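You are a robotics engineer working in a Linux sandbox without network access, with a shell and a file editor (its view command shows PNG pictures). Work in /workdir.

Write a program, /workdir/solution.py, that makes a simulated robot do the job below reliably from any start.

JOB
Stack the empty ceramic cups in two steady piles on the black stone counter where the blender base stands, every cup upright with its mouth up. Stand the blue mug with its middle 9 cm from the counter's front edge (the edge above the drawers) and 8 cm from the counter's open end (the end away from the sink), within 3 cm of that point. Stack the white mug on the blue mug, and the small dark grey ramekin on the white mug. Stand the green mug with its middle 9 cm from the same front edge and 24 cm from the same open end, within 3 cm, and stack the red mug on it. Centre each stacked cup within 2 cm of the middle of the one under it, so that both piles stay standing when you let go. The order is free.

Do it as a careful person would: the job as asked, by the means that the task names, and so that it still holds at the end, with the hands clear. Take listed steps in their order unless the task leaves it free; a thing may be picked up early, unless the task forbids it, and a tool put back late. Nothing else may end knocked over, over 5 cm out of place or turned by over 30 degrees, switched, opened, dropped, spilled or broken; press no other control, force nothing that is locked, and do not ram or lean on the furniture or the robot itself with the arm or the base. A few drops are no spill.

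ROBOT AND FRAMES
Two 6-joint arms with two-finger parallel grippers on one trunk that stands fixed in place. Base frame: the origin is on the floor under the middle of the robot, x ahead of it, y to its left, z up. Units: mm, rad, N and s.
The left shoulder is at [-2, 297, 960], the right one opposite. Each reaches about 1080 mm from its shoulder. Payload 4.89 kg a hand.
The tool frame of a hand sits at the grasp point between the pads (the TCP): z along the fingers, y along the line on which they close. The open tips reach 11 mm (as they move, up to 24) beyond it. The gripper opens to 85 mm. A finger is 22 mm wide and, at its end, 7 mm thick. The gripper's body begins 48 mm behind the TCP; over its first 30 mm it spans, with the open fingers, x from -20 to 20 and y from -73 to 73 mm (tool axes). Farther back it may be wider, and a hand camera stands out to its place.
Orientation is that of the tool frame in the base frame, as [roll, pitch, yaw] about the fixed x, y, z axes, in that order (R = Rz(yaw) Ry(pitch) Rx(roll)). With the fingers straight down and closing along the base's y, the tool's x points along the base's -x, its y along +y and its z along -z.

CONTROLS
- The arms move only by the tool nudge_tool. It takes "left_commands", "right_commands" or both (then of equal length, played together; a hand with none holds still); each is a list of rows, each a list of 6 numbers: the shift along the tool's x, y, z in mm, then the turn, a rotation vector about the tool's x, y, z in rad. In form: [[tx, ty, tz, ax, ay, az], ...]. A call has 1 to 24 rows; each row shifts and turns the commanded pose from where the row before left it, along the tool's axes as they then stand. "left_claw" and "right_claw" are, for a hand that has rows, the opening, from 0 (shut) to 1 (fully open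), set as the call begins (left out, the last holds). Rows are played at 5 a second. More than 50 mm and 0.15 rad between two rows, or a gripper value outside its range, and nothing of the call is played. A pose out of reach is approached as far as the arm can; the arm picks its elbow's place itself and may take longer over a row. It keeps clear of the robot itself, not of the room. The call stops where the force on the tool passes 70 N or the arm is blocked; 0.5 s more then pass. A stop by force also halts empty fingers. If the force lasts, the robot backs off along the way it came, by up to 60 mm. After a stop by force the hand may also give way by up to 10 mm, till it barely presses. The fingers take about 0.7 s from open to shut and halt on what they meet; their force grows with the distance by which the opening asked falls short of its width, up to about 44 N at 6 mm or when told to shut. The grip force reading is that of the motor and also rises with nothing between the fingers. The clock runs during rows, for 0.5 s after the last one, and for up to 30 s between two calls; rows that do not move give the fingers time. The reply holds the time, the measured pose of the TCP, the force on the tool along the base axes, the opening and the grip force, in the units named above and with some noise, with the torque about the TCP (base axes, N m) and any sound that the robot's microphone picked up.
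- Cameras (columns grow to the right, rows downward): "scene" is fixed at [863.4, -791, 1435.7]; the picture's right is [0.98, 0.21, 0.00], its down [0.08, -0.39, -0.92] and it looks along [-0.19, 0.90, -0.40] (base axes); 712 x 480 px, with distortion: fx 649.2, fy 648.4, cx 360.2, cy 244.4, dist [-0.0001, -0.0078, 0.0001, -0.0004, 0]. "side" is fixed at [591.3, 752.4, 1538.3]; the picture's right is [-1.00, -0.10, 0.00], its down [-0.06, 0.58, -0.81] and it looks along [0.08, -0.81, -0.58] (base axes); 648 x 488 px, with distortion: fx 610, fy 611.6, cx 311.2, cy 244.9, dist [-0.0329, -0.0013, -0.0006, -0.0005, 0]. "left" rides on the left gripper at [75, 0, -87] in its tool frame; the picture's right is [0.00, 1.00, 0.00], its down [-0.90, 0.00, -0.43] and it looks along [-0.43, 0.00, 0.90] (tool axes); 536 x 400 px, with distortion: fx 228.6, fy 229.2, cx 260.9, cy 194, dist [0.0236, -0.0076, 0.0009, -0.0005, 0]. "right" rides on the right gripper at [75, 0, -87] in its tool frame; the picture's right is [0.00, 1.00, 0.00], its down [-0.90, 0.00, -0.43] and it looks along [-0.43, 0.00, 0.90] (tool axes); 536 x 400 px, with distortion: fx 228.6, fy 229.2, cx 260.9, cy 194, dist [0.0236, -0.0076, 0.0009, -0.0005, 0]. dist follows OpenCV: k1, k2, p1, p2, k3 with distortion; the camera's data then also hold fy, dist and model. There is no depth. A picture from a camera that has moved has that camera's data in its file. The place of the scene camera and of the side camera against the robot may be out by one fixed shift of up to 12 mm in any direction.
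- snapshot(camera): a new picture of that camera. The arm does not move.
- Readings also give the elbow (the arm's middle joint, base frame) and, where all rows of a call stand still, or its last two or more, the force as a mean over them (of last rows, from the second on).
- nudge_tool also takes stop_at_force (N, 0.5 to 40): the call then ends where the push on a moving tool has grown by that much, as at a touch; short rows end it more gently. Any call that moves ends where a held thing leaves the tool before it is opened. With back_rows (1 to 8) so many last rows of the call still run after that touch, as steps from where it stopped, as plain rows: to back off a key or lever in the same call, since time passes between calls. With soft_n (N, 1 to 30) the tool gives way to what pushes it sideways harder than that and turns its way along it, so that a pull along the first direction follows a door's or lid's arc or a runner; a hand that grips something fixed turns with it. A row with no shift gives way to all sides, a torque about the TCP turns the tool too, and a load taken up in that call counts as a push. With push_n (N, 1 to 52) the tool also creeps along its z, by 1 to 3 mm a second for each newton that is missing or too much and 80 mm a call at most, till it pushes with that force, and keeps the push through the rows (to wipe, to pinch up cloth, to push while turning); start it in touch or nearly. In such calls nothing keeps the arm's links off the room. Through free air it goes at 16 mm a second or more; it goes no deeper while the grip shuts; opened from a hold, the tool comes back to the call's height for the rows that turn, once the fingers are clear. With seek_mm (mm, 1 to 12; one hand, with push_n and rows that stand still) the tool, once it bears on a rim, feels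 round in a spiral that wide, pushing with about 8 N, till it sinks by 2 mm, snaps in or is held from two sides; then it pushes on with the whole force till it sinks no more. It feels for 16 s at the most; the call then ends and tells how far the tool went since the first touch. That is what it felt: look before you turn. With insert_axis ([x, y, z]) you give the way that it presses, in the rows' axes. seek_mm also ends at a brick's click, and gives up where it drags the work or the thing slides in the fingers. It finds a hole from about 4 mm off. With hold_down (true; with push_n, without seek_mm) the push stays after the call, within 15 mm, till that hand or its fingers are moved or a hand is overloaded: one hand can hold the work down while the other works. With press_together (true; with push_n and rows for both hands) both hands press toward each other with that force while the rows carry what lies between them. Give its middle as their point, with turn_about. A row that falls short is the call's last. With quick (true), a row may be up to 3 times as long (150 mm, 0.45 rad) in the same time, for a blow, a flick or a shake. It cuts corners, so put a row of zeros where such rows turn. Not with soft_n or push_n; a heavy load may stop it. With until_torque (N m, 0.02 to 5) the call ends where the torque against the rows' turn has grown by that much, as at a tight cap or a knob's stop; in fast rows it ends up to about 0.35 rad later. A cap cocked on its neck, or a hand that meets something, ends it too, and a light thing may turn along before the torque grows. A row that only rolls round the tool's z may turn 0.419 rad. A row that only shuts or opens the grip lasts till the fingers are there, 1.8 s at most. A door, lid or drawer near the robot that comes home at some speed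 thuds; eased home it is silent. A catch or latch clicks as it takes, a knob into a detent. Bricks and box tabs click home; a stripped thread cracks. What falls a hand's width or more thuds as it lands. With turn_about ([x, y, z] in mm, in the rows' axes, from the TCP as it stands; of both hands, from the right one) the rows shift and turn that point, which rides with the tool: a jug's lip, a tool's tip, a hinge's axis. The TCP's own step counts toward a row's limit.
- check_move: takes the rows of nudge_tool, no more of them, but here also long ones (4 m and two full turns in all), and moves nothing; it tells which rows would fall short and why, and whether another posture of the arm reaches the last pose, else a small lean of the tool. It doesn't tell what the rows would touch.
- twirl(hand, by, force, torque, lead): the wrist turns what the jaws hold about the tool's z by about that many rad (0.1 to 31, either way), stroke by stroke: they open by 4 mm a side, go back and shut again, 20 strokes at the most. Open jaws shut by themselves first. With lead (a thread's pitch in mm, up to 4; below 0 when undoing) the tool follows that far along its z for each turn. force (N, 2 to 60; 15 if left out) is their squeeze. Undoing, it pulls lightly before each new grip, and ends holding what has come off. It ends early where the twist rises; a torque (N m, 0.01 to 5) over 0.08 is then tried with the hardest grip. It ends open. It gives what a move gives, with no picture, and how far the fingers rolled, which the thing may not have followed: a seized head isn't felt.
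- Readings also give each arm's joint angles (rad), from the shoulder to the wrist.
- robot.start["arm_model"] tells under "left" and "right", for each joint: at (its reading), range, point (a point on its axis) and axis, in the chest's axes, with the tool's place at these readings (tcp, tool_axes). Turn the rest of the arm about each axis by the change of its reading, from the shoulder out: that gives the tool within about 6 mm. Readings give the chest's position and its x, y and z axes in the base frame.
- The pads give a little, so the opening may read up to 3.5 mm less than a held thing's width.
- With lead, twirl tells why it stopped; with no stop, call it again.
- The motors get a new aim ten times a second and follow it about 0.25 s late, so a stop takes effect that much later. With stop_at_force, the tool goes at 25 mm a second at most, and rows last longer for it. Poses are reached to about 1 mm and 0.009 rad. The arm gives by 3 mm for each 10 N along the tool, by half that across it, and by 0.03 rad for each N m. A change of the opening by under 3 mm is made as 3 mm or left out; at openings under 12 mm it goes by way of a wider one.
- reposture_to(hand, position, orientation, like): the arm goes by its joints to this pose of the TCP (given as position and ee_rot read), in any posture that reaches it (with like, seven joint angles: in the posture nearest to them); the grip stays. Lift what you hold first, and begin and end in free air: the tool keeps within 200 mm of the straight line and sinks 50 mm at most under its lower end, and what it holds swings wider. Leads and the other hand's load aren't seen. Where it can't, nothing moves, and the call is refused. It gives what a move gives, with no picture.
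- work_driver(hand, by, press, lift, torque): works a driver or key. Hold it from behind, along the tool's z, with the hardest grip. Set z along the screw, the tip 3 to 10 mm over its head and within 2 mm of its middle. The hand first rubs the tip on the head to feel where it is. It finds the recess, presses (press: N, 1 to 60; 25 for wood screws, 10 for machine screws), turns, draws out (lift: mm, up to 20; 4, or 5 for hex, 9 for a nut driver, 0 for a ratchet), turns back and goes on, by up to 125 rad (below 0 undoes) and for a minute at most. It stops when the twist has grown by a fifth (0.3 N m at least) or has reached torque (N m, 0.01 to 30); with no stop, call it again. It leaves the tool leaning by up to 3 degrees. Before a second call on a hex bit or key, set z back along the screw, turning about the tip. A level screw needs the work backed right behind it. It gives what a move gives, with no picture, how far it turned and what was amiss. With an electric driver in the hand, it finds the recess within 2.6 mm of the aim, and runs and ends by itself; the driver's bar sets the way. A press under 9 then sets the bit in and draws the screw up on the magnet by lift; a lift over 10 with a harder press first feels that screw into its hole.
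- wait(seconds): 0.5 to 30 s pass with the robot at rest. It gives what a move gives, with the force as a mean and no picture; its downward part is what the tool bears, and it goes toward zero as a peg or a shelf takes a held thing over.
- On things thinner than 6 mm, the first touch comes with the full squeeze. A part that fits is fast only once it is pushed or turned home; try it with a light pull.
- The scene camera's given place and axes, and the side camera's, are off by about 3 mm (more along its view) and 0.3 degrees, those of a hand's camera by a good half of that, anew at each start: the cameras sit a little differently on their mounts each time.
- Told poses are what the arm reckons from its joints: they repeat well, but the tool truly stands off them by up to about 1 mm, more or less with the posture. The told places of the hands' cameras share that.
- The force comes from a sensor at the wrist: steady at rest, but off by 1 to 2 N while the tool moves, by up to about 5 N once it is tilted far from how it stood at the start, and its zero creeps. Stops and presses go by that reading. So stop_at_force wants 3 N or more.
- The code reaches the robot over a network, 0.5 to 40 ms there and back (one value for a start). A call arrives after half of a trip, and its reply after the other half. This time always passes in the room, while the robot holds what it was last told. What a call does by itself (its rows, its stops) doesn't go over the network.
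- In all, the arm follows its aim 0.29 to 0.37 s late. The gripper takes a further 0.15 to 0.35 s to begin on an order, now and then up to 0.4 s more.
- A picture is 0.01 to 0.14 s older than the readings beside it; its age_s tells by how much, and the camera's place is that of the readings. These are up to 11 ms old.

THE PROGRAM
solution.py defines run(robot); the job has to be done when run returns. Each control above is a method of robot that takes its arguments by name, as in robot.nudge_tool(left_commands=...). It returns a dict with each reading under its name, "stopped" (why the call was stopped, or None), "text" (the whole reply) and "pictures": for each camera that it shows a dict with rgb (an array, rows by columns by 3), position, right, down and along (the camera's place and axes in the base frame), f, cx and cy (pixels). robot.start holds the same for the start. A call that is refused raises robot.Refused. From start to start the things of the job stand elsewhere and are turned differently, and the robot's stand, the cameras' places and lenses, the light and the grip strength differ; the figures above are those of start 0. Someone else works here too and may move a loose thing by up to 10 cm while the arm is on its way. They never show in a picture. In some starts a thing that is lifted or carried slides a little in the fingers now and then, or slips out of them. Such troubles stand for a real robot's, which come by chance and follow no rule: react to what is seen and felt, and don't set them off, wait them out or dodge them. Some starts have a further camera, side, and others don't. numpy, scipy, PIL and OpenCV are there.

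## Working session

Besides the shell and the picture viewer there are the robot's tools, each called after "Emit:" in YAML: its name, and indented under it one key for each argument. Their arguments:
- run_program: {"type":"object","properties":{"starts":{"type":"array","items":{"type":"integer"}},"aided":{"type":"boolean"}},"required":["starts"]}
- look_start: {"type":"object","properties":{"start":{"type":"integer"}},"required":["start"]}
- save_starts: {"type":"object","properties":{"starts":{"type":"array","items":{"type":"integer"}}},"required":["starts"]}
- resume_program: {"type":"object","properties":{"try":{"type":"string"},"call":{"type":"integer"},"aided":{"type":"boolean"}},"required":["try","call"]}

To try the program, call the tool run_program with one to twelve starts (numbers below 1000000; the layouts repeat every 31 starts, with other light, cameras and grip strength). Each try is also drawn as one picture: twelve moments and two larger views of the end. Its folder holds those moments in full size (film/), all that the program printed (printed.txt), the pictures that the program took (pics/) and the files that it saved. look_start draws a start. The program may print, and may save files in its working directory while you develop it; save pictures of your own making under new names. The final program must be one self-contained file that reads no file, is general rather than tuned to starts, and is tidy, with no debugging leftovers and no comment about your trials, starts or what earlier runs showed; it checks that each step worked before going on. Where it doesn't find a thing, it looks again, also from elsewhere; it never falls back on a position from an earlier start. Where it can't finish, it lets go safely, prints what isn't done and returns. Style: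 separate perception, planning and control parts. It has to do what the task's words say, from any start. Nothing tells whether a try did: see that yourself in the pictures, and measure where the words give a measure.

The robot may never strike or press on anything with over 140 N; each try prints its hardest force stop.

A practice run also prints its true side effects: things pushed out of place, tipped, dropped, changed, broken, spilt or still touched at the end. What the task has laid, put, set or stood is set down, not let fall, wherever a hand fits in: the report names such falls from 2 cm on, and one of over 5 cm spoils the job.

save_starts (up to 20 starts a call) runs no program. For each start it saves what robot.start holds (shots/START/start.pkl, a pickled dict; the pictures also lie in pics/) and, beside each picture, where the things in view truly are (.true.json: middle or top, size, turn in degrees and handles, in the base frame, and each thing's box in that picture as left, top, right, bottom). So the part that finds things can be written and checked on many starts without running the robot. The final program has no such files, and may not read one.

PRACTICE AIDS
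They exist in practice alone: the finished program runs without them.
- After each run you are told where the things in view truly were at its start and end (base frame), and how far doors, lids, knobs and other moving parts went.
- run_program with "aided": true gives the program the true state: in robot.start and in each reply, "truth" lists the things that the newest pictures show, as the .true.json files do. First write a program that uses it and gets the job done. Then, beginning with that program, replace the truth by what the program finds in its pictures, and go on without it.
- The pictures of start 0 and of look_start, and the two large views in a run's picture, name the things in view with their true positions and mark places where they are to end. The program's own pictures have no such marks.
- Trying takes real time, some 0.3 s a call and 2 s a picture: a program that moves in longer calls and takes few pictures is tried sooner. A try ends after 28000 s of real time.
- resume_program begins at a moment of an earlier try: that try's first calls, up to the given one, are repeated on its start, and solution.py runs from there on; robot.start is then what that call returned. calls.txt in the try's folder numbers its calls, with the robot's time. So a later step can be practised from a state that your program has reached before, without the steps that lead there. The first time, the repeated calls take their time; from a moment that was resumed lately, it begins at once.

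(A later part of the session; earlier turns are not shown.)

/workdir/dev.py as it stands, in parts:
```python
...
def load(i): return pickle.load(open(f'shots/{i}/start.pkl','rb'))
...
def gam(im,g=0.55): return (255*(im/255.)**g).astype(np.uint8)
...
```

Emit:
run_program:
  starts: [1,2,3,4,5,6,7,8]
  aided: true

```text
start 1: the program ran to its end; ended at 208 s after 99 calls; force stops 0; side effects: none; picture: runs/004_start1/film.png
truly, at the start (base frame, mm): mug middle [745.0, -16.0, 960.0], turned 135.0 degrees; left counter top [686.0, 78.0, 914.0], turned -45.0 degrees; mug middle [694.0, -153.0, 960.0], turned 135.0 degrees; ramekin middle [703.0, 318.0, 932.0], turned -113.0 degrees; mug middle [915.0, -53.0, 960.0], turned -11.0 degrees; mug middle [871.0, 82.0, 960.0], turned 135.0 degrees; blender dial middle [530.0, 116.0, 977.0], turned to 0.0 degrees (shut 0.0, open 100.0); blender base middle [608.0, 156.0, 995.0], turned -63.0 degrees
truly, at the end (base frame, mm): mug middle [450.0, 53.0, 960.0], turned 133.0 degrees; left counter top [686.0, 78.0, 914.0], turned -45.0 degrees; mug middle [448.0, 54.0, 1051.0], turned 137.0 degrees; ramekin middle [443.0, 45.0, 1114.0], turned -109.0 degrees; mug middle [567.0, -61.0, 960.0], turned 104.0 degrees; mug middle [562.0, -54.0, 1048.0], turned 134.0 degrees; blender dial middle [530.0, 116.0, 977.0], turned to 0.0 degrees (shut 0.0, open 100.0)
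truly, parts that move: blender dial turns from 0 (shut) to 100 (open) degrees: 0 at the start, 0 to 0 on the way, 0 at the end; corner chest top drawer slides from 0 (shut) to 420 (open) mm: 0 at the start, 0 to 0 on the way, 0 at the end; corner chest second drawer slides from 0 (shut) to 420 (open) mm: 0 at the start, 0 to 0 on the way, 0 at the end; faucet spout turns from -70 (shut) to 70 (open) degrees: -42 at the start, -42 to -42 on the way, -42 at the end; right gym ring turns from -40 (shut) to 40 (open) degrees: 0 at the start, 0 to 0 on the way, 0 at the end
0]
[50.1 10.   0. ]
    blue_over true-exp [ 1.3 -0.1 -1.9] tilt 1 [934.0, 1028.0]
stopped in row 10  [-0.4 -0.1  1. ] [ 0.2  0.9 -2.4] [-0.1  0.  -0. ]
    blue_down true-exp [1.5 0.3 0. ] tilt 0 [914.0, 1007.0]
    blue_free true-exp [ 1.5 -0.7  0. ] tilt 0 [914.0, 1006.0]
white right 1.0204657549895884 [50. 10.  0.]
    white_hover true-exp [0. 0. 0.] tilt 0 [914.0, 1006.0]
 open 6.8 [-1.   0.7  0.7] [0.2 0.2 0. ] 37.2 [-0.6 -0.4  0.8]
None [ 0.1  0.7 -3.2] [-0.2 -0.  -0. ] 6.4
    white_lift true-exp [ 1.1  0.4 -1.5] tilt 1 [934.0, 1028.0]
[49.9 10.   0. ]
    white_over true-exp [ 2.2  1.3 -4.7] tilt 3 [1023.0, 1122.0]
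stopped in row 11  [ 0.4 -0.5  0.2] [-0.5  0.6 -1.9] [-0.2 -0.1  0. ]
    white_down true-exp [ 2.9  1.  -4. ] tilt 3 [1002.0, 1101.0]
    white_free true-exp [ 0.3 -0.3 -8. ] tilt 6 [998.0, 1103.0]
green left 2.3986422184502807 [-40.  28.   0.]
    green_hover true-exp [0. 0. 0.] tilt 0 [914.0, 1006.0]
 open 8.8 [ 0.2 -0.2  1.7] [ 0.2 -0.1  0.1] 36.6 [-0.3 -0.6  0.3]
None [ 0.2 -0.9 -1.8] [0.1 0.2 0.1] 8.8
    green_lift true-exp [ 0.8 -0.6 -1.3] tilt 1 [934.0, 1028.0]
[79.9 28.  -0. ]
    green_over true-exp [ 1.4  3.  -3.6] tilt 3 [933.0, 1031.0]
stopped in row 8 ( [0.2 0.3 2.6] [-2.3 -1.2 -2.2] [ 0.1 -0.4 -0.1]
    green_down true-exp [ 0.4  3.1 -1. ] tilt 3 [913.0, 1011.0]
    green_free true-exp [1.2 4.6 0. ] tilt 0 [914.0, 1006.0]
red right 1.291442150646646 [30. 28.  0.]
    red_hover true-exp [0. 0. 0.] tilt 0 [914.0, 1006.0]
 open 8.8 [ 0.2  0.8 -0.4] [ 0.   0.  -0.1] 36.4 [-0.4 -0.4  0.5]
None [ 0.8  0.4 -3.9] [-0.1  0.   0. ] 8.0
    red_lift true-exp [  2.3   1.7 -11. ] tilt 1 [924.0, 1019.0]
[29.9 28.   0. ]
    red_over true-exp [  3.8   2.1 -11.5] tilt 2 [1017.0, 1113.0]
stopped in row 6 ( [-0.6 -0.1  9.7] [-0.1  0.9 -1.8] [-0.2  0.  -0.1]
    red_down true-exp [ 3.2  2.6 -2. ] tilt 2 [1004.0, 1100.0]
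    red_free true-exp [ 0.6  5.3 -9. ] tilt 7 [997.0, 1100.0]
ramekin left 3.371816649318009 [10. 20.  0.]
    ramekin_hover true-exp [0. 0. 0.] tilt 0 [914.0, 949.0]
 open 7.6 [-1.5 -2.2  3. ] [-0.1 -0.3  0.1] 36.7 [0.7 0.5 1.2]
None [-1.5 -1.3 -0.9] [ 0.2 -0.2  0. ] 7.2
    ramekin_lift true-exp [ 1.1  2.3 -7.1] tilt 4 [927.0, 971.0]
[ 9.9 20.  -0. ]
    ramekin_over true-exp [  4.4   2.4 -15. ] tilt 11 [1104.0, 1161.0]
stopped in row 7 ( [0.1 0.1 3.5] [-1.7 -1.3  0.8] [ 0.1 -0.1  0.1]
    ramekin_down true-exp [  4.2   2.5 -11. ] tilt 10 [1087.0, 1143.0]
    ramekin_free true-exp [ 4.2  2.5 -8. ] tilt 6 [1090.0, 1138.0]

start 2: the program ran to its end; ended at 180 s after 92 calls; force stops 0; side effects: none; picture: runs/004_start2/film.png
truly, at the start (base frame, mm): mug middle [745.0, -16.0, 960.0], turned 135.0 degrees; left counter top [686.0, 78.0, 914.0], turned -45.0 degrees; mug middle [694.0, -153.0, 960.0], turned 135.0 degrees; ramekin middle [722.0, 331.0, 932.0], turned -175.0 degrees; mug middle [927.0, -35.0, 960.0], turned 113.0 degrees; mug middle [844.0, 82.0, 960.0], turned 135.0 degrees; blender dial middle [530.0, 116.0, 977.0], turned to 0.0 degrees (shut 0.0, open 100.0); blender base middle [608.0, 156.0, 995.0], turned -63.0 degrees
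truly, at the end (base frame, mm): mug middle [450.0, 54.0, 960.0], turned 135.0 degrees; left counter top [686.0, 78.0, 914.0], turned -45.0 degrees; mug middle [450.0, 54.0, 1049.0], turned 136.0 degrees; ramekin middle [439.0, 44.0, 1113.0], turned -173.0 degrees; mug middle [567.0, -64.0, 960.0], turned 109.0 degrees; mug middle [564.0, -59.0, 1049.0], turned 132.0 degrees; blender dial middle [530.0, 116.0, 977.0], turned to 0.0 degrees (shut 0.0, open 100.0)
truly, parts that move: blender dial turns from 0 (shut) to 100 (open) degrees: 0 at the start, 0 to 0 on the way, 0 at the end; corner chest top drawer slides from 0 (shut) to 420 (open) mm: 0 at the start, 0 to 0 on the way, 0 at the end; corner chest second drawer slides from 0 (shut) to 420 (open) mm: 0 at the start, 0 to 0 on the way, 0 at the end; right gym ring turns from -40 (shut) to 40 (open) degrees: 0 at the start, 0 to 0 on the way, 0 at the end
ilt 1 [935.0, 1029.0]
[49.9 10.   0. ]
    blue_over true-exp [ 1.5 -0.6 -0.8] tilt 1 [936.0, 1030.0]
stopped in row 10  [-0.3  0.2  0.4] [ 0.1  0.4 -2. ] [-0.1 -0.   0. ]
    blue_down true-exp [0.9 0.  0. ] tilt 1 [914.0, 1007.0]
    blue_free true-exp [1.9 0.  0. ] tilt 0 [914.0, 1006.0]
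white right 1.0204915714262899 [50. 10.  0.]
    white_hover true-exp [0. 0. 0.] tilt 0 [914.0, 1006.0]
 open 6.5 [1.4 2.5 2.7] [ 0.1  0.2 -0.1] 49.5 [-0.1 -0.2  0.2]
None [ 0.   0.1 -3.5] [-0.1 -0.1 -0. ] 6.5
    white_lift true-exp [ 1.5  0.1 -1.4] tilt 1 [934.0, 1028.0]
[50.3 10.  -0. ]
    white_over true-exp [ 1.9 -0.1 -1.4] tilt 1 [1025.0, 1120.0]
stopped in row 13  [ 0.1 -0.2 -2.6] [ 0.2  0.5 -2.6] [-0.1 -0.   0. ]
    white_down true-exp [ 1.9  0.  -4. ] tilt 1 [1002.0, 1096.0]
    white_free true-exp [ 1.9  0.  -4. ] tilt 1 [1002.0, 1096.0]
green right 1.2017011495545447 [20. 20.  0.]
    green_hover true-exp [0. 0. 0.] tilt 0 [914.0, 1006.0]
 open 8.0 [-0.5 -0.2  0.1] [-0.1  0.1  0.1] 50.1 [-0.1  0.6 -0.3]
None [ 0.5 -0.1 -3. ] [-0.1  0.1  0. ] 8.0
    green_lift true-exp [ 2.  -0.8 -0.3] tilt 1 [936.0, 1029.0]
[19.8 20.   0. ]
    green_over true-exp [2.5 0.3 0.1] tilt 0 [937.0, 1030.0]
stopped in row 10  [ 0.1  0.4 -0.5] [ 0.6  0.  -2.2] [-0.1  0.1  0. ]
    green_down true-exp [2.7 0.4 0. ] tilt 0 [914.0, 1006.0]
    green_free true-exp [2.7 0.4 0. ] tilt 0 [914.0, 1006.0]
red right 1.2853226120274956 [30. 28.  0.]
    red_hover true-exp [0. 0. 0.] tilt 0 [914.0, 1006.0]
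 open 8.7 [ 0.7 -0.6  0.4] [-0.   0.2  0.1] 49.9 [0.1 0.6 0.9]
None [ 1.   0.2 -3. ] [-0.2  0.1  0. ] 8.7
    red_lift true-exp [ 1.3  0.8 -1.6] tilt 1 [934.0, 1028.0]
[30.1 28.   0. ]
    red_over true-exp [ 1.2 -0.  -1.6] tilt 1 [1026.0, 1120.0]
stopped in row 13  [ 0.6 -0.3 -2.2] [ 2.1  0.  -1.9] [-0.1  0.1  0. ]
    red_down true-exp [ 1.4 -0.5 -3. ] tilt 0 [1003.0, 1096.0]
    red_free true-exp [ 2.2  0.6 -5. ] tilt 2 [1001.0, 1097.0]
ramekin left 3.369307349259194 [10. 20.  0.]
    ramekin_hover true-exp [0. 0. 0.] tilt 0 [914.0, 949.0]
 open 7.2 [-0.4 -1.1  2.8] [-0.2 -0.   0. ] 49.6 [ 0.4 -0.4  0.1]
None [-0.2 -0.1 -0.6] [ 0.1 -0.   0. ] 6.8
    ramekin_lift true-exp [ 1.   1.2 -4. ] tilt 3 [931.0, 972.0]
[ 9.9 20.  -0. ]
    ramekin_over true-exp [ 0.4  1.4 -4.7] tilt 3 [1115.0, 1156.0]
stopped in row 10  [-0.2  0.1 -0.4] [-0.1 -0.2  1.2] [0. 0. 0.]
    ramekin_down true-exp [ 0.2  1.5 -3. ] tilt 2 [1095.0, 1134.0]
    ramekin_free true-exp [ 0.2  1.5 -4. ] tilt 1 [1094.0, 1131.0]

start 3: the program ran to its end; ended at 213 s after 98 calls; force stops 0; side effects: none; picture: runs/004_start3/film.png
truly, at the start (base frame, mm): mug middle [745.0, -16.0, 960.0], turned 135.0 degrees; left counter top [686.0, 78.0, 914.0], turned -45.0 degrees; mug middle [663.0, -160.0, 960.0], turned 135.0 degrees; ramekin middle [697.0, 330.0, 932.0], turned -113.0 degrees; mug middle [903.0, -36.0, 960.0], turned -58.0 degrees; mug middle [882.0, 123.0, 960.0], turned 135.0 degrees; blender dial middle [530.0, 116.0, 977.0], turned to 0.0 degrees (shut 0.0, open 100.0); blender base middle [608.0, 156.0, 995.0], turned -63.0 degrees
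truly, at the end (base frame, mm): mug middle [450.0, 53.0, 960.0], turned 132.0 degrees; left counter top [686.0, 78.0, 914.0], turned -45.0 degrees; mug middle [450.0, 53.0, 1049.0], turned 132.0 degrees; ramekin middle [441.0, 45.0, 1113.0], turned -110.0 degrees; mug middle [558.0, -57.0, 960.0], turned 146.0 degrees; mug middle [560.0, -58.0, 1049.0], turned 136.0 degrees
truly, parts that move: blender dial turns from 0 (shut) to 100 (open) degrees: 0 at the start, 0 to 0 on the way, 0 at the end; corner chest top drawer slides from 0 (shut) to 420 (open) mm: 0 at the start, 0 to 0 on the way, 0 at the end; corner chest second drawer slides from 0 (shut) to 420 (open) mm: 0 at the start, 0 to 0 on the way, 0 at the end; right gym ring turns from -40 (shut) to 40 (open) degrees: 0 at the start, 0 to 0 on the way, 0 at the end
3] tilt 1 [933.0, 1027.0]
[49.9 10.  -0. ]
    blue_over true-exp [ 0.5  0.6 -1.7] tilt 1 [935.0, 1028.0]
stopped in row 9 ( [ 0.1 -0.1  1.3] [-0.5  0.3 -0.8] [-0.1 -0.1 -0. ]
    blue_down true-exp [1.3 0.5 0. ] tilt 0 [914.0, 1007.0]
    blue_free true-exp [ 1.3 -0.5  0. ] tilt 0 [914.0, 1006.0]
white right 1.0210435186696318 [50. 10.  0.]
    white_hover true-exp [0. 0. 0.] tilt 0 [914.0, 1006.0]
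 open 6.7 [1.4 0.4 3.1] [ 0.1  0.1 -0.1] 43.7 [0.2 0.4 1. ]
None [-0.2  0.1 -2.6] [-0.1 -0.1 -0. ] 6.7
    white_lift true-exp [ 1.2  0.7 -1. ] tilt 1 [934.0, 1027.0]
[50. 10. -0.]
    white_over true-exp [ 1.4  0.3 -1. ] tilt 0 [1028.0, 1121.0]
stopped in row 13  [ 0.1 -0.3 -2.5] [-0.9  0.9 -1.9] [-0.2 -0.1  0. ]
    white_down true-exp [ 1.3  0.5 -3. ] tilt 1 [1003.0, 1096.0]
    white_free true-exp [ 1.3  0.5 -4. ] tilt 1 [1002.0, 1096.0]
green left 2.501219109542703 [-30.  28.   0.]
    green_hover true-exp [0. 0. 0.] tilt 0 [914.0, 1006.0]
 open 8.9 [-1.  -0.4  2.5] [0.1 0.2 0. ] 43.5 [0.2 0.1 0. ]
None [ 0.3  0.  -1.5] [ 0.2  0.1 -0. ] 8.9
    green_lift true-exp [ 3.5  0.4 -0.3] tilt 0 [935.0, 1028.0]
[-190.   28.    0.]
    green_over true-exp [-1.9  1.4 -0.8] tilt 0 [934.0, 1027.0]
stopped in row 11  [ 0.9 -0.2  0.1] [ 0.4 -0.2 -3.9] [-0.   0.1 -0. ]
    green_down true-exp [-0.8  0.6  0. ] tilt 0 [914.0, 1007.0]
    green_free true-exp [-0.8  0.6  0. ] tilt 0 [914.0, 1006.0]
red right 1.782850294363002 [20. 35.  0.]
    red_hover true-exp [0. 0. 0.] tilt 0 [914.0, 1006.0]
 open 10.0 [1.4 0.3 3.3] [-0.1  0.1 -0.1] 44.2 [-0.2  0.3  0.6]
None [ 0.5  1.6 -2.4] [-0.3  0.  -0.1] 10.0
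    red_lift true-exp [ 1.6  0.1 -1.9] tilt 1 [933.0, 1027.0]
[19.8 35.   0. ]
    red_over true-exp [ 1.4 -0.7 -2.3] tilt 1 [1025.0, 1120.0]
stopped in row 12  [-0.5  0.4 -1.7] [-0.8  1.2 -1.1] [-0.2  0.1 -0. ]
    red_down true-exp [ 0.6  0.3 -3. ] tilt 1 [1003.0, 1096.0]
    red_free true-exp [-1.  1. -6.] tilt 2 [1000.0, 1097.0]
ramekin left 3.368743133919149 [10. 20.  0.]
    ramekin_hover true-exp [0. 0. 0.] tilt 0 [914.0, 949.0]
 open 7.0 [ 0.2 -0.8  3.3] [-0.2 -0.   0. ] 44.6 [0.1 0.2 2.4]
None [ 0.3 -0.5 -0.4] [0.1 0.1 0. ] 6.7
    ramekin_lift true-exp [ 2.3  2.8 -8. ] tilt 4 [926.0, 970.0]
[10. 20. -0.]
    ramekin_over true-exp [ 2.5  2.3 -7.7] tilt 4 [1112.0, 1155.0]
stopped in row 9 ( [-0.5 -0.5  1.9] [-0.3 -1.   1. ] [ 0. -0.  0.]
    ramekin_down true-exp [ 2.2  1.5 -4. ] tilt 3 [1094.0, 1134.0]
    ramekin_free true-exp [ 2.2  2.5 -4. ] tilt 1 [1094.0, 1131.0]

start 4: the program ran to its end; ended at 205 s after 97 calls; force stops 0; side effects: none; picture: runs/004_start4/film.png
truly, at the start (base frame, mm): mug middle [825.0, -37.0, 960.0], turned -111.0 degrees; left counter top [757.0, 78.0, 914.0], turned -45.0 degrees; mug middle [763.0, -178.0, 960.0], turned 135.0 degrees; ramekin middle [824.0, 368.0, 932.0], turned 16.0 degrees; mug middle [980.0, -84.0, 960.0], turned 33.0 degrees; mug middle [937.0, 81.0, 960.0], turned 135.0 degrees; blender dial middle [601.0, 116.0, 977.0], turned to 0.0 degrees (shut 0.0, open 100.0)
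truly, at the end (base frame, mm): mug middle [513.0, 56.0, 960.0], turned 159.0 degrees; left counter top [757.0, 78.0, 914.0], turned -45.0 degrees; mug middle [519.0, 54.0, 1048.0], turned 135.0 degrees; ramekin middle [511.0, 40.0, 1113.0], turned 14.0 degrees; mug middle [634.0, -62.0, 960.0], turned 111.0 degrees; mug middle [627.0, -53.0, 1045.0], turned 142.0 degrees
truly, parts that move: blender dial turns from 0 (shut) to 100 (open) degrees: 0 at the start, 0 to 0 on the way, 0 at the end; corner chest top drawer slides from 0 (shut) to 420 (open) mm: 0 at the start, 0 to 0 on the way, 0 at the end; corner chest second drawer slides from 0 (shut) to 420 (open) mm: 0 at the start, 0 to 0 on the way, 0 at the end; faucet spout turns from -70 (shut) to 70 (open) degrees: -42 at the start, -42 to -42 on the way, -42 at the end; right gym ring turns from -40 (shut) to 40 (open) degrees: 0 at the start, 0 to 0 on the way, 0 at the end
tilt 0 [934.0, 1027.0]
[-40.1  10.   -0. ]
    blue_over true-exp [-0.8 -0.4 -2. ] tilt 1 [934.0, 1028.0]
stopped in row 9 ( [-0.2 -0.6  1. ] [-0.2 -0.9 -0.7] [0.1 0.1 0. ]
    blue_down true-exp [-0.8 -0.7  0. ] tilt 0 [914.0, 1007.0]
    blue_free true-exp [-0.6 -0.8  0. ] tilt 0 [914.0, 1006.0]
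white right 1.0279667526322862 [50. 10.  0.]
    white_hover true-exp [0. 0. 0.] tilt 0 [914.0, 1006.0]
 open 6.8 [ 1.  -0.2  2.2] [0.1 0.2 0. ] 48.9 [-0.1  0.1 -0.1]
None [ 1.1 -0.7 -2.7] [0.  0.1 0. ] 6.8
    white_lift true-exp [ 0.7  0.3 -0.6] tilt 1 [935.0, 1028.0]
[50.2 10.   0. ]
    white_over true-exp [ 0.7 -0.5 -0.8] tilt 1 [1027.0, 1120.0]
stopped in row 14  [-0.4  0.1 -2.4] [-0.2 -1.2 -0.9] [0.  0.1 0.1]
    white_down true-exp [ 0.7  0.2 -3. ] tilt 1 [1003.0, 1096.0]
    white_free true-exp [-0.1 -1.  -5. ] tilt 2 [1001.0, 1097.0]
green right 1.6550148512331897 [30. 28.  0.]
    green_hover true-exp [0. 0. 0.] tilt 0 [914.0, 1006.0]
 open 8.8 [ 1.1 -1.2  1.9] [-0.1  0.2  0. ] 49.3 [-0.4  0.1  1.5]
None [ 1.1  0.  -2.1] [0.1 0.3 0. ] 8.8
    green_lift true-exp [ 2.   1.3 -2. ] tilt 1 [933.0, 1026.0]
[105.  28.   0.]
    green_over true-exp [-1.6  2.5 -1.8] tilt 0 [934.0, 1027.0]
stopped in row 10  [-0.6 -0.3  1.6] [-0.3  1.4 -0.9] [-0.2 -0.1 -0. ]
    green_down true-exp [-1.2  2.1  0. ] tilt 0 [914.0, 1007.0]
    green_free true-exp [-2.2  2.1  0. ] tilt 0 [914.0, 1006.0]
red left 1.7471727388029816 [ 0. 28.  0.]
    red_hover true-exp [0. 0. 0.] tilt 0 [914.0, 1006.0]
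 open 8.8 [ 1.2 -0.1  0.7] [0.2 0.1 0.1] 49.2 [ 0.2 -0.   0.1]
None [ 1.1 -0.3 -3. ] [-0.1  0.1  0. ] 8.8
    red_lift true-exp [ 0.5 -1.6 -1.9] tilt 1 [933.0, 1027.0]
[ 0. 28. -0.]
    red_over true-exp [ 0.8 -0.9 -1.4] tilt 1 [1027.0, 1121.0]
stopped in row 11  [ 0.  -0.4  0.6] [ 0.5 -0.6 -1.9] [-0.   0.1  0.1]
    red_down true-exp [ 0.4 -1.5 -1. ] tilt 0 [1005.0, 1099.0]
    red_free true-exp [ -3.7   5.1 -26. ] tilt 21 [980.0, 1111.0]
ramekin left 3.370860674968535 [ 0. 20.  0.]
    ramekin_hover true-exp [0. 0. 0.] tilt 0 [914.0, 949.0]
 open 7.1 [ 0.8 -0.7  3.7] [0.4 0.  0. ] 48.9 [ 0.1 -0.8  0.6]
None [ 0.2 -0.5 -1.4] [0. 0. 0.] 7.1
    ramekin_lift true-exp [ 2.2 -2.4 -4.9] tilt 4 [929.0, 972.0]
[ 0.2 20.   0. ]
    ramekin_over true-exp [ 1.3 -2.9 -4. ] tilt 4 [1116.0, 1157.0]
stopped in row 12  [-0.3  0.2 -1.7] [ 0.9 -0.2  0.5] [0.1 0.  0. ]
    ramekin_down true-exp [ 1.2 -2.5 -6. ] tilt 3 [1092.0, 1133.0]
    ramekin_free true-exp [ 1.2 -2.5 -6. ] tilt 3 [1092.0, 1133.0]

start 5: the program ran to its end; ended at 182 s after 91 calls; force stops 0; side effects: none; picture: runs/004_start5/film.png
truly, at the start (base frame, mm): mug middle [780.0, -52.0, 960.0], turned 135.0 degrees; left counter top [721.0, 42.0, 914.0], turned -45.0 degrees; mug middle [719.0, -210.0, 960.0], turned 135.0 degrees; ramekin middle [747.0, 298.0, 932.0], turned -163.0 degrees; mug middle [937.0, -86.0, 960.0], turned 95.0 degrees; mug middle [914.0, 68.0, 960.0], turned 135.0 degrees; blender dial middle [566.0, 81.0, 977.0], turned to 0.0 degrees (shut 0.0, open 100.0); blender base middle [643.0, 120.0, 995.0], turned -63.0 degrees
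truly, at the end (base frame, mm): mug middle [485.0, 17.0, 960.0], turned 133.0 degrees; left counter top [721.0, 42.0, 914.0], turned -45.0 degrees; mug middle [485.0, 17.0, 1049.0], turned 134.0 degrees; ramekin middle [474.0, 8.0, 1113.0], turned -162.0 degrees; mug middle [602.0, -101.0, 960.0], turned 108.0 degrees; mug middle [599.0, -96.0, 1049.0], turned 132.0 degrees
truly, parts that move: blender dial turns from 0 (shut) to 100 (open) degrees: 0 at the start, 0 to 0 on the way, 0 at the end; corner chest top drawer slides from 0 (shut) to 420 (open) mm: 0 at the start, 0 to 0 on the way, 0 at the end; corner chest second drawer slides from 0 (shut) to 420 (open) mm: 0 at the start, 0 to 0 on the way, 0 at the end; faucet spout turns from -70 (shut) to 70 (open) degrees: -42 at the start, -42 to -42 on the way, -42 at the end; right gym ring turns from -40 (shut) to 40 (open) degrees: 0 at the start, 0 to 0 on the way, 0 at the end
t 1 [934.0, 1027.0]
[50.1 10.  -0. ]
    blue_over true-exp [ 1.8 -0.5 -1.2] tilt 1 [935.0, 1028.0]
stopped in row 9 ( [-0.1 -0.7  1.3] [ 0.   0.3 -1.8] [-0.1 -0.   0. ]
    blue_down true-exp [ 1.5 -0.7  0. ] tilt 1 [914.0, 1007.0]
    blue_free true-exp [ 1.5 -0.7  0. ] tilt 0 [914.0, 1006.0]
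white right 1.0334879841633313 [50. 10.  0.]
    white_hover true-exp [0. 0. 0.] tilt 0 [914.0, 1006.0]
 open 6.6 [0.4 0.4 1.9] [0.1 0.2 0. ] 38.9 [ 0.1 -0.1 -0.4]
None [ 0.2 -0.1 -3.3] [-0.1 -0.1 -0. ] 6.6
    white_lift true-exp [ 0.9  0.  -0.1] tilt 1 [935.0, 1029.0]
[50.1 10.   0. ]
    white_over true-exp [ 1.8 -0.5 -0.3] tilt 1 [1029.0, 1122.0]
stopped in row 14  [ 0.3 -0.5 -3.3] [ 0.1 -0.4 -1.8] [-0.1 -0.1  0. ]
    white_down true-exp [ 1.7 -0.8 -3. ] tilt 1 [1003.0, 1096.0]
    white_free true-exp [ 1.7 -0.8 -4. ] tilt 1 [1002.0, 1096.0]
green right 1.0045914707807384 [10. 20.  0.]
    green_hover true-exp [0. 0. 0.] tilt 0 [914.0, 1006.0]
 open 8.2 [-0.1  0.4  1.8] [0.1 0.1 0. ] 38.9 [ 0.3 -0.2  1.2]
None [ 0.3  0.2 -2.7] [-0.1  0.  -0. ] 8.2
    green_lift true-exp [ 1.6 -1.  -2.9] tilt 1 [932.0, 1026.0]
[25.2 20.   0. ]
    green_over true-exp [ 1.6 -1.  -2.2] tilt 1 [934.0, 1027.0]
stopped in row 8 ( [-0.2  0.6  2.2] [ 0.3  0.1 -1.9] [-0.1  0.1  0. ]
    green_down true-exp [ 1.6 -0.4  0. ] tilt 1 [914.0, 1007.0]
    green_free true-exp [ 1.6 -0.4  0. ] tilt 0 [914.0, 1006.0]
red right 1.777502439900663 [20. 35.  0.]
    red_hover true-exp [0. 0. 0.] tilt 0 [914.0, 1006.0]
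 open 9.8 [0.2 0.3 2.1] [ 0.   0.2 -0.1] 38.9 [ 0.1 -0.4  0.4]
None [ 0.8  0.4 -2.3] [-0.2  0.1 -0. ] 9.8
    red_lift true-exp [ 2.2 -0.3 -1.6] tilt 1 [933.0, 1027.0]
[19.7 35.   0. ]
    red_over true-exp [ 2.1 -0.3 -1.7] tilt 1 [1026.0, 1120.0]
stopped in row 13  [-0.5 -0.5 -2.3] [ 0.1  0.4 -1.3] [-0.1  0.1  0. ]
    red_down true-exp [ 1.2 -0.4 -4. ] tilt 1 [1002.0, 1096.0]
    red_free true-exp [ 2.2 -0.4 -4. ] tilt 1 [1002.0, 1096.0]
ramekin left 3.373856291063113 [-0. 20.  0.]
    ramekin_hover true-exp [0. 0. 0.] tilt 0 [914.0, 949.0]
 open 7.0 [ 1.4 -1.9  1.7] [0.  0.1 0.1] 38.9 [0.5 0.1 0.3]
None [ 0.8 -0.9 -0.6] [0.2 0.1 0. ] 6.6
    ramekin_lift true-exp [ 0.7  1.9 -5.1] tilt 3 [930.0, 972.0]
[-0.2 20.  -0. ]
    ramekin_over true-exp [ 0.5  2.1 -5.8] tilt 4 [1114.0, 1157.0]
stopped in row 10  [-0.2 -0.3  0.8] [ 1.2 -1.2  0.4] [0.1 0.1 0.1]
    ramekin_down true-exp [ 0.2  1.5 -4. ] tilt 3 [1094.0, 1135.0]
    ramekin_free true-exp [ 0.2  1.5 -3. ] tilt 1 [1095.0, 1131.0]

start 6: the program ran to its end; ended at 183 s after 93 calls; force stops 0; side effects: none; picture: runs/004_start6/film.png
truly, at the start (base frame, mm): mug middle [745.0, -16.0, 960.0], turned 135.0 degrees; left counter top [686.0, 78.0, 914.0], turned -45.0 degrees; mug middle [675.0, -144.0, 960.0], turned 135.0 degrees; ramekin middle [743.0, 388.0, 932.0], turned 152.0 degrees; mug middle [894.0, -56.0, 960.0], turned 56.0 degrees; mug middle [867.0, 105.0, 960.0], turned 135.0 degrees; blender dial middle [530.0, 116.0, 977.0], turned to 0.0 degrees (shut 0.0, open 100.0); blender base middle [608.0, 156.0, 995.0], turned -63.0 degrees
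truly, at the end (base frame, mm): mug middle [450.0, 53.0, 960.0], turned 133.0 degrees; left counter top [686.0, 78.0, 914.0], turned -45.0 degrees; mug middle [450.0, 54.0, 1048.0], turned 133.0 degrees; ramekin middle [440.0, 42.0, 1113.0], turned 151.0 degrees; mug middle [565.0, -61.0, 960.0], turned 114.0 degrees; mug middle [562.0, -58.0, 1049.0], turned 132.0 degrees; blender dial middle [530.0, 116.0, 977.0], turned to 0.0 degrees (shut 0.0, open 100.0)
truly, parts that move: blender dial turns from 0 (shut) to 100 (open) degrees: 0 at the start, 0 to 0 on the way, 0 at the end; corner chest top drawer slides from 0 (shut) to 420 (open) mm: 0 at the start, 0 to 0 on the way, 0 at the end; corner chest second drawer slides from 0 (shut) to 420 (open) mm: 0 at the start, 0 to 0 on the way, 0 at the end; right gym ring turns from -40 (shut) to 40 (open) degrees: 0 at the start, 0 to 0 on the way, 0 at the end
934.0, 1028.0]
[49.8 10.   0. ]
    blue_over true-exp [ 0.6  0.3 -0.8] tilt 0 [935.0, 1028.0]
stopped in row 11  [ 0.4 -0.2  0.6] [-0.1 -0.4 -2. ] [-0.  -0.1  0. ]
    blue_down true-exp [1.5 0.3 0. ] tilt 0 [914.0, 1007.0]
    blue_free true-exp [ 1.5 -0.7  0. ] tilt 0 [914.0, 1006.0]
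white right 1.0178615027116784 [50. 10.  0.]
    white_hover true-exp [0. 0. 0.] tilt 0 [914.0, 1006.0]
 open 6.5 [0.3 0.1 2.3] [ 0.3  0.1 -0.1] 45.0 [ 0.  -0.4  0.5]
None [-0.1 -0.8 -2.9] [ 0.  -0.1  0. ] 6.5
    white_lift true-exp [ 0.9  0.2 -1.5] tilt 1 [934.0, 1028.0]
[50.1 10.   0. ]
    white_over true-exp [ 1.1 -0.1 -4.8] tilt 1 [1023.0, 1117.0]
stopped in row 9 ( [ 0.4 -0.2  0.6] [ 0.2  0.2 -2.6] [-0.  -0.1 -0. ]
    white_down true-exp [ 1.5 -0.7 -5. ] tilt 1 [1001.0, 1096.0]
    white_free true-exp [ 1.5  0.3 -7. ] tilt 3 [999.0, 1098.0]
green right 1.1188793148056473 [30. 20.  0.]
    green_hover true-exp [0. 0. 0.] tilt 0 [914.0, 1006.0]
 open 7.9 [-0.7 -1.1  0. ] [ 0.1 -0.1 -0. ] 44.6 [ 0.1 -0.4 -0.1]
None [-0.7 -0.8 -2.9] [ 0.2 -0.  -0. ] 7.9
    green_lift true-exp [ 0.9  1.3 -0.3] tilt 0 [936.0, 1029.0]
[85.2 20.   0. ]
    green_over true-exp [-0.3  1.9 -0.2] tilt 0 [937.0, 1030.0]
stopped in row 10  [ 0.4 -0.2  0.1] [-0.4  0.3 -2.2] [-0.   0.1  0. ]
    green_down true-exp [0.3 2.2 0. ] tilt 0 [914.0, 1006.0]
    green_free true-exp [0.3 2.2 0. ] tilt 0 [914.0, 1006.0]
red right 1.570497789304074 [30. 28.  0.]
    red_hover true-exp [0. 0. 0.] tilt 0 [914.0, 1006.0]
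 open 9.2 [-0.9 -1.1  1.3] [0.2 0.  0. ] 44.4 [ 0.8 -0.1  0.1]
None [-0.8 -0.3 -3.2] [-0.1 -0.1 -0. ] 9.2
    red_lift true-exp [ 0.9  0.7 -0.5] tilt 1 [935.0, 1028.0]
[29.9 28.   0. ]
    red_over true-exp [-0.2  0.  -0.9] tilt 1 [1027.0, 1121.0]
stopped in row 13  [-0.6 -0.1 -2.8] [-1.   1.3 -2.3] [ 0.  -0.2 -0. ]
    red_down true-exp [ 0.2  0.6 -3. ] tilt 0 [1003.0, 1096.0]
    red_free true-exp [ 0.2  1.6 -4. ] tilt 1 [1002.0, 1096.0]
ramekin left 3.374949109121434 [10. 20.  0.]
    ramekin_hover true-exp [0. 0. 0.] tilt 0 [914.0, 949.0]
 open 7.2 [0.6 1.3 2. ] [ 0.2  0.1 -0. ] 44.9 [-0.7  0.   0.6]
None [ 1.2  1.4 -2.4] [-0.2  0.1 -0.1] 7.2
    ramekin_lift true-exp [ 1.5 -0.6 -4.7] tilt 4 [930.0, 972.0]
[ 9.9 20.   0. ]
    ramekin_over true-exp [ 1.8 -0.9 -5.9] tilt 4 [1114.0, 1157.0]
stopped in row 10  [-0.5 -0.4 -0.4] [ 0.8  0.8 -1.1] [-0.1  0.1 -0.1]
    ramekin_down true-exp [ 1.2 -1.5 -6. ] tilt 3 [1092.0, 1135.0]
    ramekin_free true-exp [ 1.2 -0.5 -6. ] tilt 3 [1092.0, 1134.0]

start 7: the program ran to its end; ended at 202 s after 93 calls; force stops 0; side effects: mug tipped; mug was dropped, not set down; dark dish was dropped, not set down; picture: runs/004_start7/film.png
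truly, at the start (base frame, mm): mug middle [797.0, 9.0, 960.0], turned 22.0 degrees; left counter top [721.0, 113.0, 914.0], turned -45.0 degrees; mug middle [702.0, -134.0, 960.0], turned 135.0 degrees; ramekin middle [759.0, 347.0, 932.0], turned 122.0 degrees; mug middle [950.0, -9.0, 960.0], turned 135.0 degrees; mug middle [914.0, 139.0, 960.0], turned 135.0 degrees; blender dial middle [566.0, 151.0, 977.0], turned to 0.0 degrees (shut 0.0, open 100.0); blender base middle [643.0, 191.0, 995.0], turned -63.0 degrees
truly, at the end (base frame, mm): mug middle [707.0, 68.0, 960.0], turned -100.0 degrees; left counter top [721.0, 113.0, 914.0], turned -45.0 degrees; mug middle [560.0, 76.0, 945.0], turned 106.0 degrees; ramekin middle [22.0, 785.0, 18.0], turned -102.0 degrees; mug middle [599.0, -24.0, 960.0], turned 130.0 degrees; mug middle [598.0, -23.0, 1049.0], turned 132.0 degrees; blender dial middle [566.0, 151.0, 977.0], turned to 0.0 degrees (shut 0.0, open 100.0)
truly, parts that move: blender dial turns from 0 (shut) to 100 (open) degrees: 0 at the start, 0 to 0 on the way, 0 at the end; corner chest top drawer slides from 0 (shut) to 420 (open) mm: 0 at the start, 0 to 0 on the way, 0 at the end; corner chest second drawer slides from 0 (shut) to 420 (open) mm: 0 at the start, 0 to 0 on the way, 0 at the end; faucet spout turns from -70 (shut) to 70 (open) degrees: -42 at the start, -42 to -42 on the way, -42 at the end; right gym ring turns from -40 (shut) to 40 (open) degrees: 0 at the start, 0 to 0 on the way, 0 at the end
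e-exp [-29.4  54.3 -21.7] tilt 0 [914.0, 1006.0]
[64.6 10.  -0. ]
    blue_over true-exp [286.9  -0.4 -21.7] tilt 0 [914.0, 1006.0]
 [ -0.4  -0.4 -11.5] [0.7 0.5 0. ] [-0.1  0.1  0. ]
    blue_down true-exp [287.   -0.6   0. ] tilt 0 [914.0, 1006.0]
    blue_free true-exp [287.   -0.6   0. ] tilt 0 [914.0, 1006.0]
white right 1.0166321726151497 [50. 10.  0.]
    white_hover true-exp [0. 0. 0.] tilt 0 [914.0, 1006.0]
 open 6.8 [0.  0.  0.6] [0.1 0.1 0. ] 41.7 [0.1 0.9 0.8]
None [-0.4 -0.3 -4.1] [-0.  -0.1 -0. ] 6.8
    white_lift true-exp [ 1.5  0.4 -1.8] tilt 1 [933.0, 1027.0]
[50.3 10.  -0. ]
    white_over true-exp [ 1.7  0.9 -1.8] tilt 1 [1026.0, 1120.0]
 [ -0.   -0.  -11.5] [ 0.1 -0.4 -3.7] [-0.  -0.1  0. ]
    white_down true-exp [  1.3   0.5 -13. ] tilt 1 [993.0, 1086.0]
    white_free true-exp [  72.5   -7.1 -129. ] tilt 89 [877.0, 1013.0]
green right 1.3045201820131667 [30. 28.  0.]
    green_hover true-exp [0. 0. 0.] tilt 0 [914.0, 1006.0]
 open 9.2 [-1.3 -0.4 -0.3] [ 0.  -0.1  0. ] 42.2 [1.2 0.3 0.2]
None [-0.8 -0.1 -3.6] [-0.  -0.2 -0. ] 9.2
    green_lift true-exp [ 1.5  1.8 -0.8] tilt 0 [935.0, 1028.0]
[30. 28.  0.]
    green_over true-exp [ 1.3  1.6 -1.3] tilt 1 [934.0, 1028.0]
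stopped in row 11  [ 0.3 -0.2  0.3] [-0.3  0.5 -2.4] [-0.1 -0.1 -0. ]
    green_down true-exp [1.8 1.  0. ] tilt 0 [914.0, 1006.0]
    green_free true-exp [1.8 1.  0. ] tilt 0 [914.0, 1006.0]
red right 1.7831916608311127 [20. 35.  0.]
    red_hover true-exp [0. 0. 0.] tilt 0 [914.0, 1006.0]
 open 9.5 [-0.7  0.5  0.5] [ 0.1  0.  -0.1] 41.5 [-0.4 -0.2  0.7]
None [-1.   0.4 -3.7] [-0.1 -0.2 -0.1] 9.5
    red_lift true-exp [ 1.6  0.4 -1.1] tilt 1 [934.0, 1027.0]
[20. 35. -0.]
    red_over true-exp [ 1.8  0.2 -1.6] tilt 1 [1026.0, 1120.0]
stopped in row 12  [-0.8  0.2 -1.7] [-1.7  0.8 -2.9] [-0.  -0.2 -0.1]
    red_down true-exp [ 1.2  0.6 -4. ] tilt 1 [1002.0, 1096.0]
    red_free true-exp [ 1.2  1.6 -5. ] tilt 2 [1001.0, 1097.0]
ramekin left 3.3668080238714917 [10. 20.  0.]
    ramekin_hover true-exp [0. 0. 0.] tilt 0 [914.0, 949.0]
 open 7.6 [0.3 0.7 2.3] [-0.4 -0.1 -0. ] 41.7 [0.  0.3 1.7]
None [ 0.1  0.3 -1.7] [-0. -0. -0.] 7.2
    ramekin_lift true-exp [ 1.1  1.  -7.5] tilt 4 [926.0, 971.0]
[10.1 20.  -0. ]
    ramekin_over true-exp [ 0.9  2.4 -6.4] tilt 4 [1114.0, 1157.0]
 [  0.1   1.3 -11.4] [-0.2  1.1 -1.5] [-0.1 -0.  -0. ]
    ramekin_down true-exp [  1.2   3.5 -19. ] tilt 4 [1079.0, 1123.0]
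    ramekin_free true-exp [ 114.3 -111.5  -97. ] tilt 2 [1001.0, 1097.0]

start 8: the program ran to its end; ended at 198 s after 94 calls; force stops 0; side effects: mug tipped; dark dish broken; dark dish was dropped, not set down; mug was dropped, not set down; picture: runs/004_start8/film.png
truly, at the start (base frame, mm): mug middle [725.0, -7.0, 960.0], turned -101.0 degrees; left counter top [686.0, 78.0, 914.0], turned -45.0 degrees; mug middle [651.0, -171.0, 960.0], turned 135.0 degrees; ramekin middle [735.0, 322.0, 932.0], turned 142.0 degrees; mug middle [892.0, -68.0, 960.0], turned 1.0 degrees; mug middle [879.0, 104.0, 960.0], turned 135.0 degrees; blender dial middle [530.0, 116.0, 977.0], turned to 0.0 degrees (shut 0.0, open 100.0); blender base middle [608.0, 156.0, 995.0], turned -63.0 degrees
truly, at the end (base frame, mm): mug middle [642.0, -155.0, 960.0], turned -28.0 degrees; left counter top [686.0, 78.0, 914.0], turned -45.0 degrees; mug middle [515.0, 50.0, 941.0], turned 111.0 degrees; ramekin middle [8825.0, 2326.0, -60005.0], turned 126.0 degrees; mug middle [562.0, -63.0, 960.0], turned 113.0 degrees; mug middle [557.0, -59.0, 1050.0], turned 137.0 degrees
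truly, parts that move: blender dial turns from 0 (shut) to 100 (open) degrees: 0 at the start, 0 to 1.2 on the way, 1.2 at the end; corner chest top drawer slides from 0 (shut) to 420 (open) mm: 0 at the start, 0 to 0 on the way, 0 at the end; corner chest second drawer slides from 0 (shut) to 420 (open) mm: 0 at the start, 0 to 0 on the way, 0 at the end; right gym ring turns from -40 (shut) to 40 (open) degrees: 0 at the start, 0 to 0 on the way, 0 at the end
.0, 1006.0]
[70.3 10.  -0. ]
    blue_over true-exp [ 202.5 -224.5  -21.7] tilt 0 [914.0, 1006.0]
 [ -0.   -0.1 -11.7] [-0.2  0.3  1.1] [-0.  -0.1  0. ]
    blue_down true-exp [ 202.9 -225.     0. ] tilt 0 [914.0, 1006.0]
    blue_free true-exp [ 202.9 -225.     0. ] tilt 0 [914.0, 1006.0]
white right 1.024049678314793 [50. 10.  0.]
    white_hover true-exp [0. 0. 0.] tilt 0 [914.0, 1006.0]
 open 6.5 [ 0.7 -0.8  3.3] [ 0.2  0.  -0. ] 39.0 [-0.7 -0.2  0.8]
None [-0.2 -0.1 -2.5] [-0.1 -0.1 -0. ] 6.5
    white_lift true-exp [ 0.1  0.1 -2.1] tilt 1 [933.0, 1027.0]
[49.8 10.  -0. ]
    white_over true-exp [ 1.3  0.  -1.8] tilt 1 [1027.0, 1121.0]
 [  0.9   0.2 -11.2] [ 0.2 -0.2 -2.1] [-0.  -0.1  0. ]
    white_down true-exp [  1.9   0.  -13. ] tilt 1 [993.0, 1087.0]
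    white_free true-exp [  62.9    1.  -134. ] tilt 89 [872.0, 1011.0]
green right 1.90011754878125 [20. 20.  0.]
    green_hover true-exp [0. 0. 0.] tilt 0 [914.0, 1006.0]
 open 7.5 [-0.1  0.6  1.8] [-0.2 -0.1 -0. ] 38.9 [ 0.1 -0.3 -0.1]
None [ 0.3  1.2 -1.9] [-0.1  0.1 -0. ] 7.5
    green_lift true-exp [ 0.6  0.5 -0.6] tilt 1 [935.0, 1029.0]
[129.9  20.    0. ]
    green_over true-exp [-2.   0.3 -0.7] tilt 1 [935.0, 1028.0]
stopped in row 10  [-1.1  0.4  0.2] [-0.7 -0.6 -1.5] [ 0.  -0.1 -0.1]
    green_down true-exp [-2.9  0.4 -1. ] tilt 1 [913.0, 1007.0]
    green_free true-exp [-2.9  0.4  0. ] tilt 0 [914.0, 1006.0]
red right 1.7809667001122922 [20. 35.  0.]
    red_hover true-exp [0. 0. 0.] tilt 0 [914.0, 1006.0]
 open 9.6 [0.7 1.3 4.3] [-0.   0.3 -0.1] 38.2 [ 0.2 -0.6  0.3]
None [-0.5  0.6 -0.6] [-0.2  0.1 -0. ] 9.6
    red_lift true-exp [ 1.3  0.6 -1.9] tilt 2 [933.0, 1029.0]
[19.9 35.   0. ]
    red_over true-exp [ 1.1  0.1 -2. ] tilt 2 [1026.0, 1122.0]
stopped in row 11  [-0.4  0.   0.1] [-0.2  1.1  0.8] [-0.2  0.1 -0. ]
    red_down true-exp [ 1.2  0.6 -1. ] tilt 1 [1005.0, 1099.0]
    red_free true-exp [ -3.8  -0.2 -12. ] tilt 9 [994.0, 1106.0]
ramekin left 3.3717089348095786 [10. 20.  0.]
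    ramekin_hover true-exp [0. 0. 0.] tilt 0 [914.0, 949.0]
 open 7.3 [-0.3 -2.2  3.1] [-0.3 -0.1 -0. ] 38.8 [-0.7  0.4  2.1]
None [-0.1  0.2 -1.8] [ 0. -0. -0.] 6.8
    ramekin_lift true-exp [ 0.8  1.5 -7.9] tilt 4 [926.0, 970.0]
[ 9.9 20.   0. ]
    ramekin_over true-exp [ 2.5  1.9 -9.5] tilt 7 [1110.0, 1156.0]
 [ -0.5  -0.  -11.7] [-0.1  0.2 -1.6] [ 0. -0. -0.]
    ramekin_down true-exp [  2.2   1.5 -21. ] tilt 6 [1077.0, 1122.0]
    ramekin_free true-exp [ 109.3 -113.3 -104. ] tilt 9 [994.0, 1106.0]
```

```bash
cd /workdir; for i in 7 8; do head -9 runs/004_start$i/printed.txt | cut -c1-260; done; grep -l MOVED runs/004*/printed.txt; sed -n 14,26p runs/004_start7/calls.txt | cut -c1-200; python3 -c "
from dev import *
L=lambda i,n:cv2.resize(gam(pickle.load(open(f'runs/004_start{i}/{n}.pkl','rb'))[0]['rgb'][:,:,::-1],0.65),(400,300))
ims=[L(i,n) for i in (7,8) for n in ['edge','survey1','survey2','blue_hover']]+[L(7,'blue_lift'),L(8,'blue_lift'),L(4,'red_free'),L(1,'ramekin_over')]
cv2.imwrite('v/a.png',np.vstack([np.hstack(ims[r*4:r*4+4]) for r in range(3)]))
"
```

```text
blue left 1.2243588491982942 [-40.  10.   0.]
    blue_hover true-exp [0. 0. 0.] tilt 0 [914.0, 1006.0]
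 open 0.0 [1.1 1.1 0.2] [-0.1  0.1 -0. ] 32.1 [ 0.2 -0.4  1.2]
None [0.6 0.4 0.4] [-0.   0.1 -0. ] 0.0
    blue_lift true-exp [-29.4  54.3 -21.7] tilt 0 [914.0, 1006.0]
[64.6 10.  -0. ]
    blue_over true-exp [286.9  -0.4 -21.7] tilt 0 [914.0, 1006.0]
 [ -0.4  -0.4 -11.5] [0.7 0.5 0. ] [-0.1  0.1  0. ]
    blue_down true-exp [287.   -0.6   0. ] tilt 0 [914.0, 1006.0]
blue right 1.8676083223097266 [170.  10.   0.]
    blue_hover true-exp [0. 0. 0.] tilt 0 [914.0, 1006.0]
 open 0.0 [-0.4 -0.5  0.5] [ 0.1 -0.1  0. ] 31.8 [-0.1  0.2 -0.7]
None [-0.3 -0.5 -0.2] [ 0.1 -0.1 -0. ] 0.0
    blue_lift true-exp [ 46.5 -70.  -21.7] tilt 0 [914.0, 1006.0]
[70.3 10.  -0. ]
    blue_over true-exp [ 202.5 -224.5  -21.7] tilt 0 [914.0, 1006.0]
 [ -0.   -0.1 -11.7] [-0.2  0.3  1.1] [-0.  -0.1  0. ]
    blue_down true-exp [ 202.9 -225.     0. ] tilt 0 [914.0, 1006.0]
14 25.9 s snapshot
15 30.7 s nudge_tool
16 34.6 s nudge_tool
17 34.6 s snapshot
18 39.2 s nudge_tool
19 41.5 s nudge_tool
20 43.0 s nudge_tool
21 43.0 s snapshot
22 47.2 s nudge_tool
23 51.1 s nudge_tool
24 51.1 s snapshot
25 52.6 s nudge_tool
26 57.4 s nudge_tool
```

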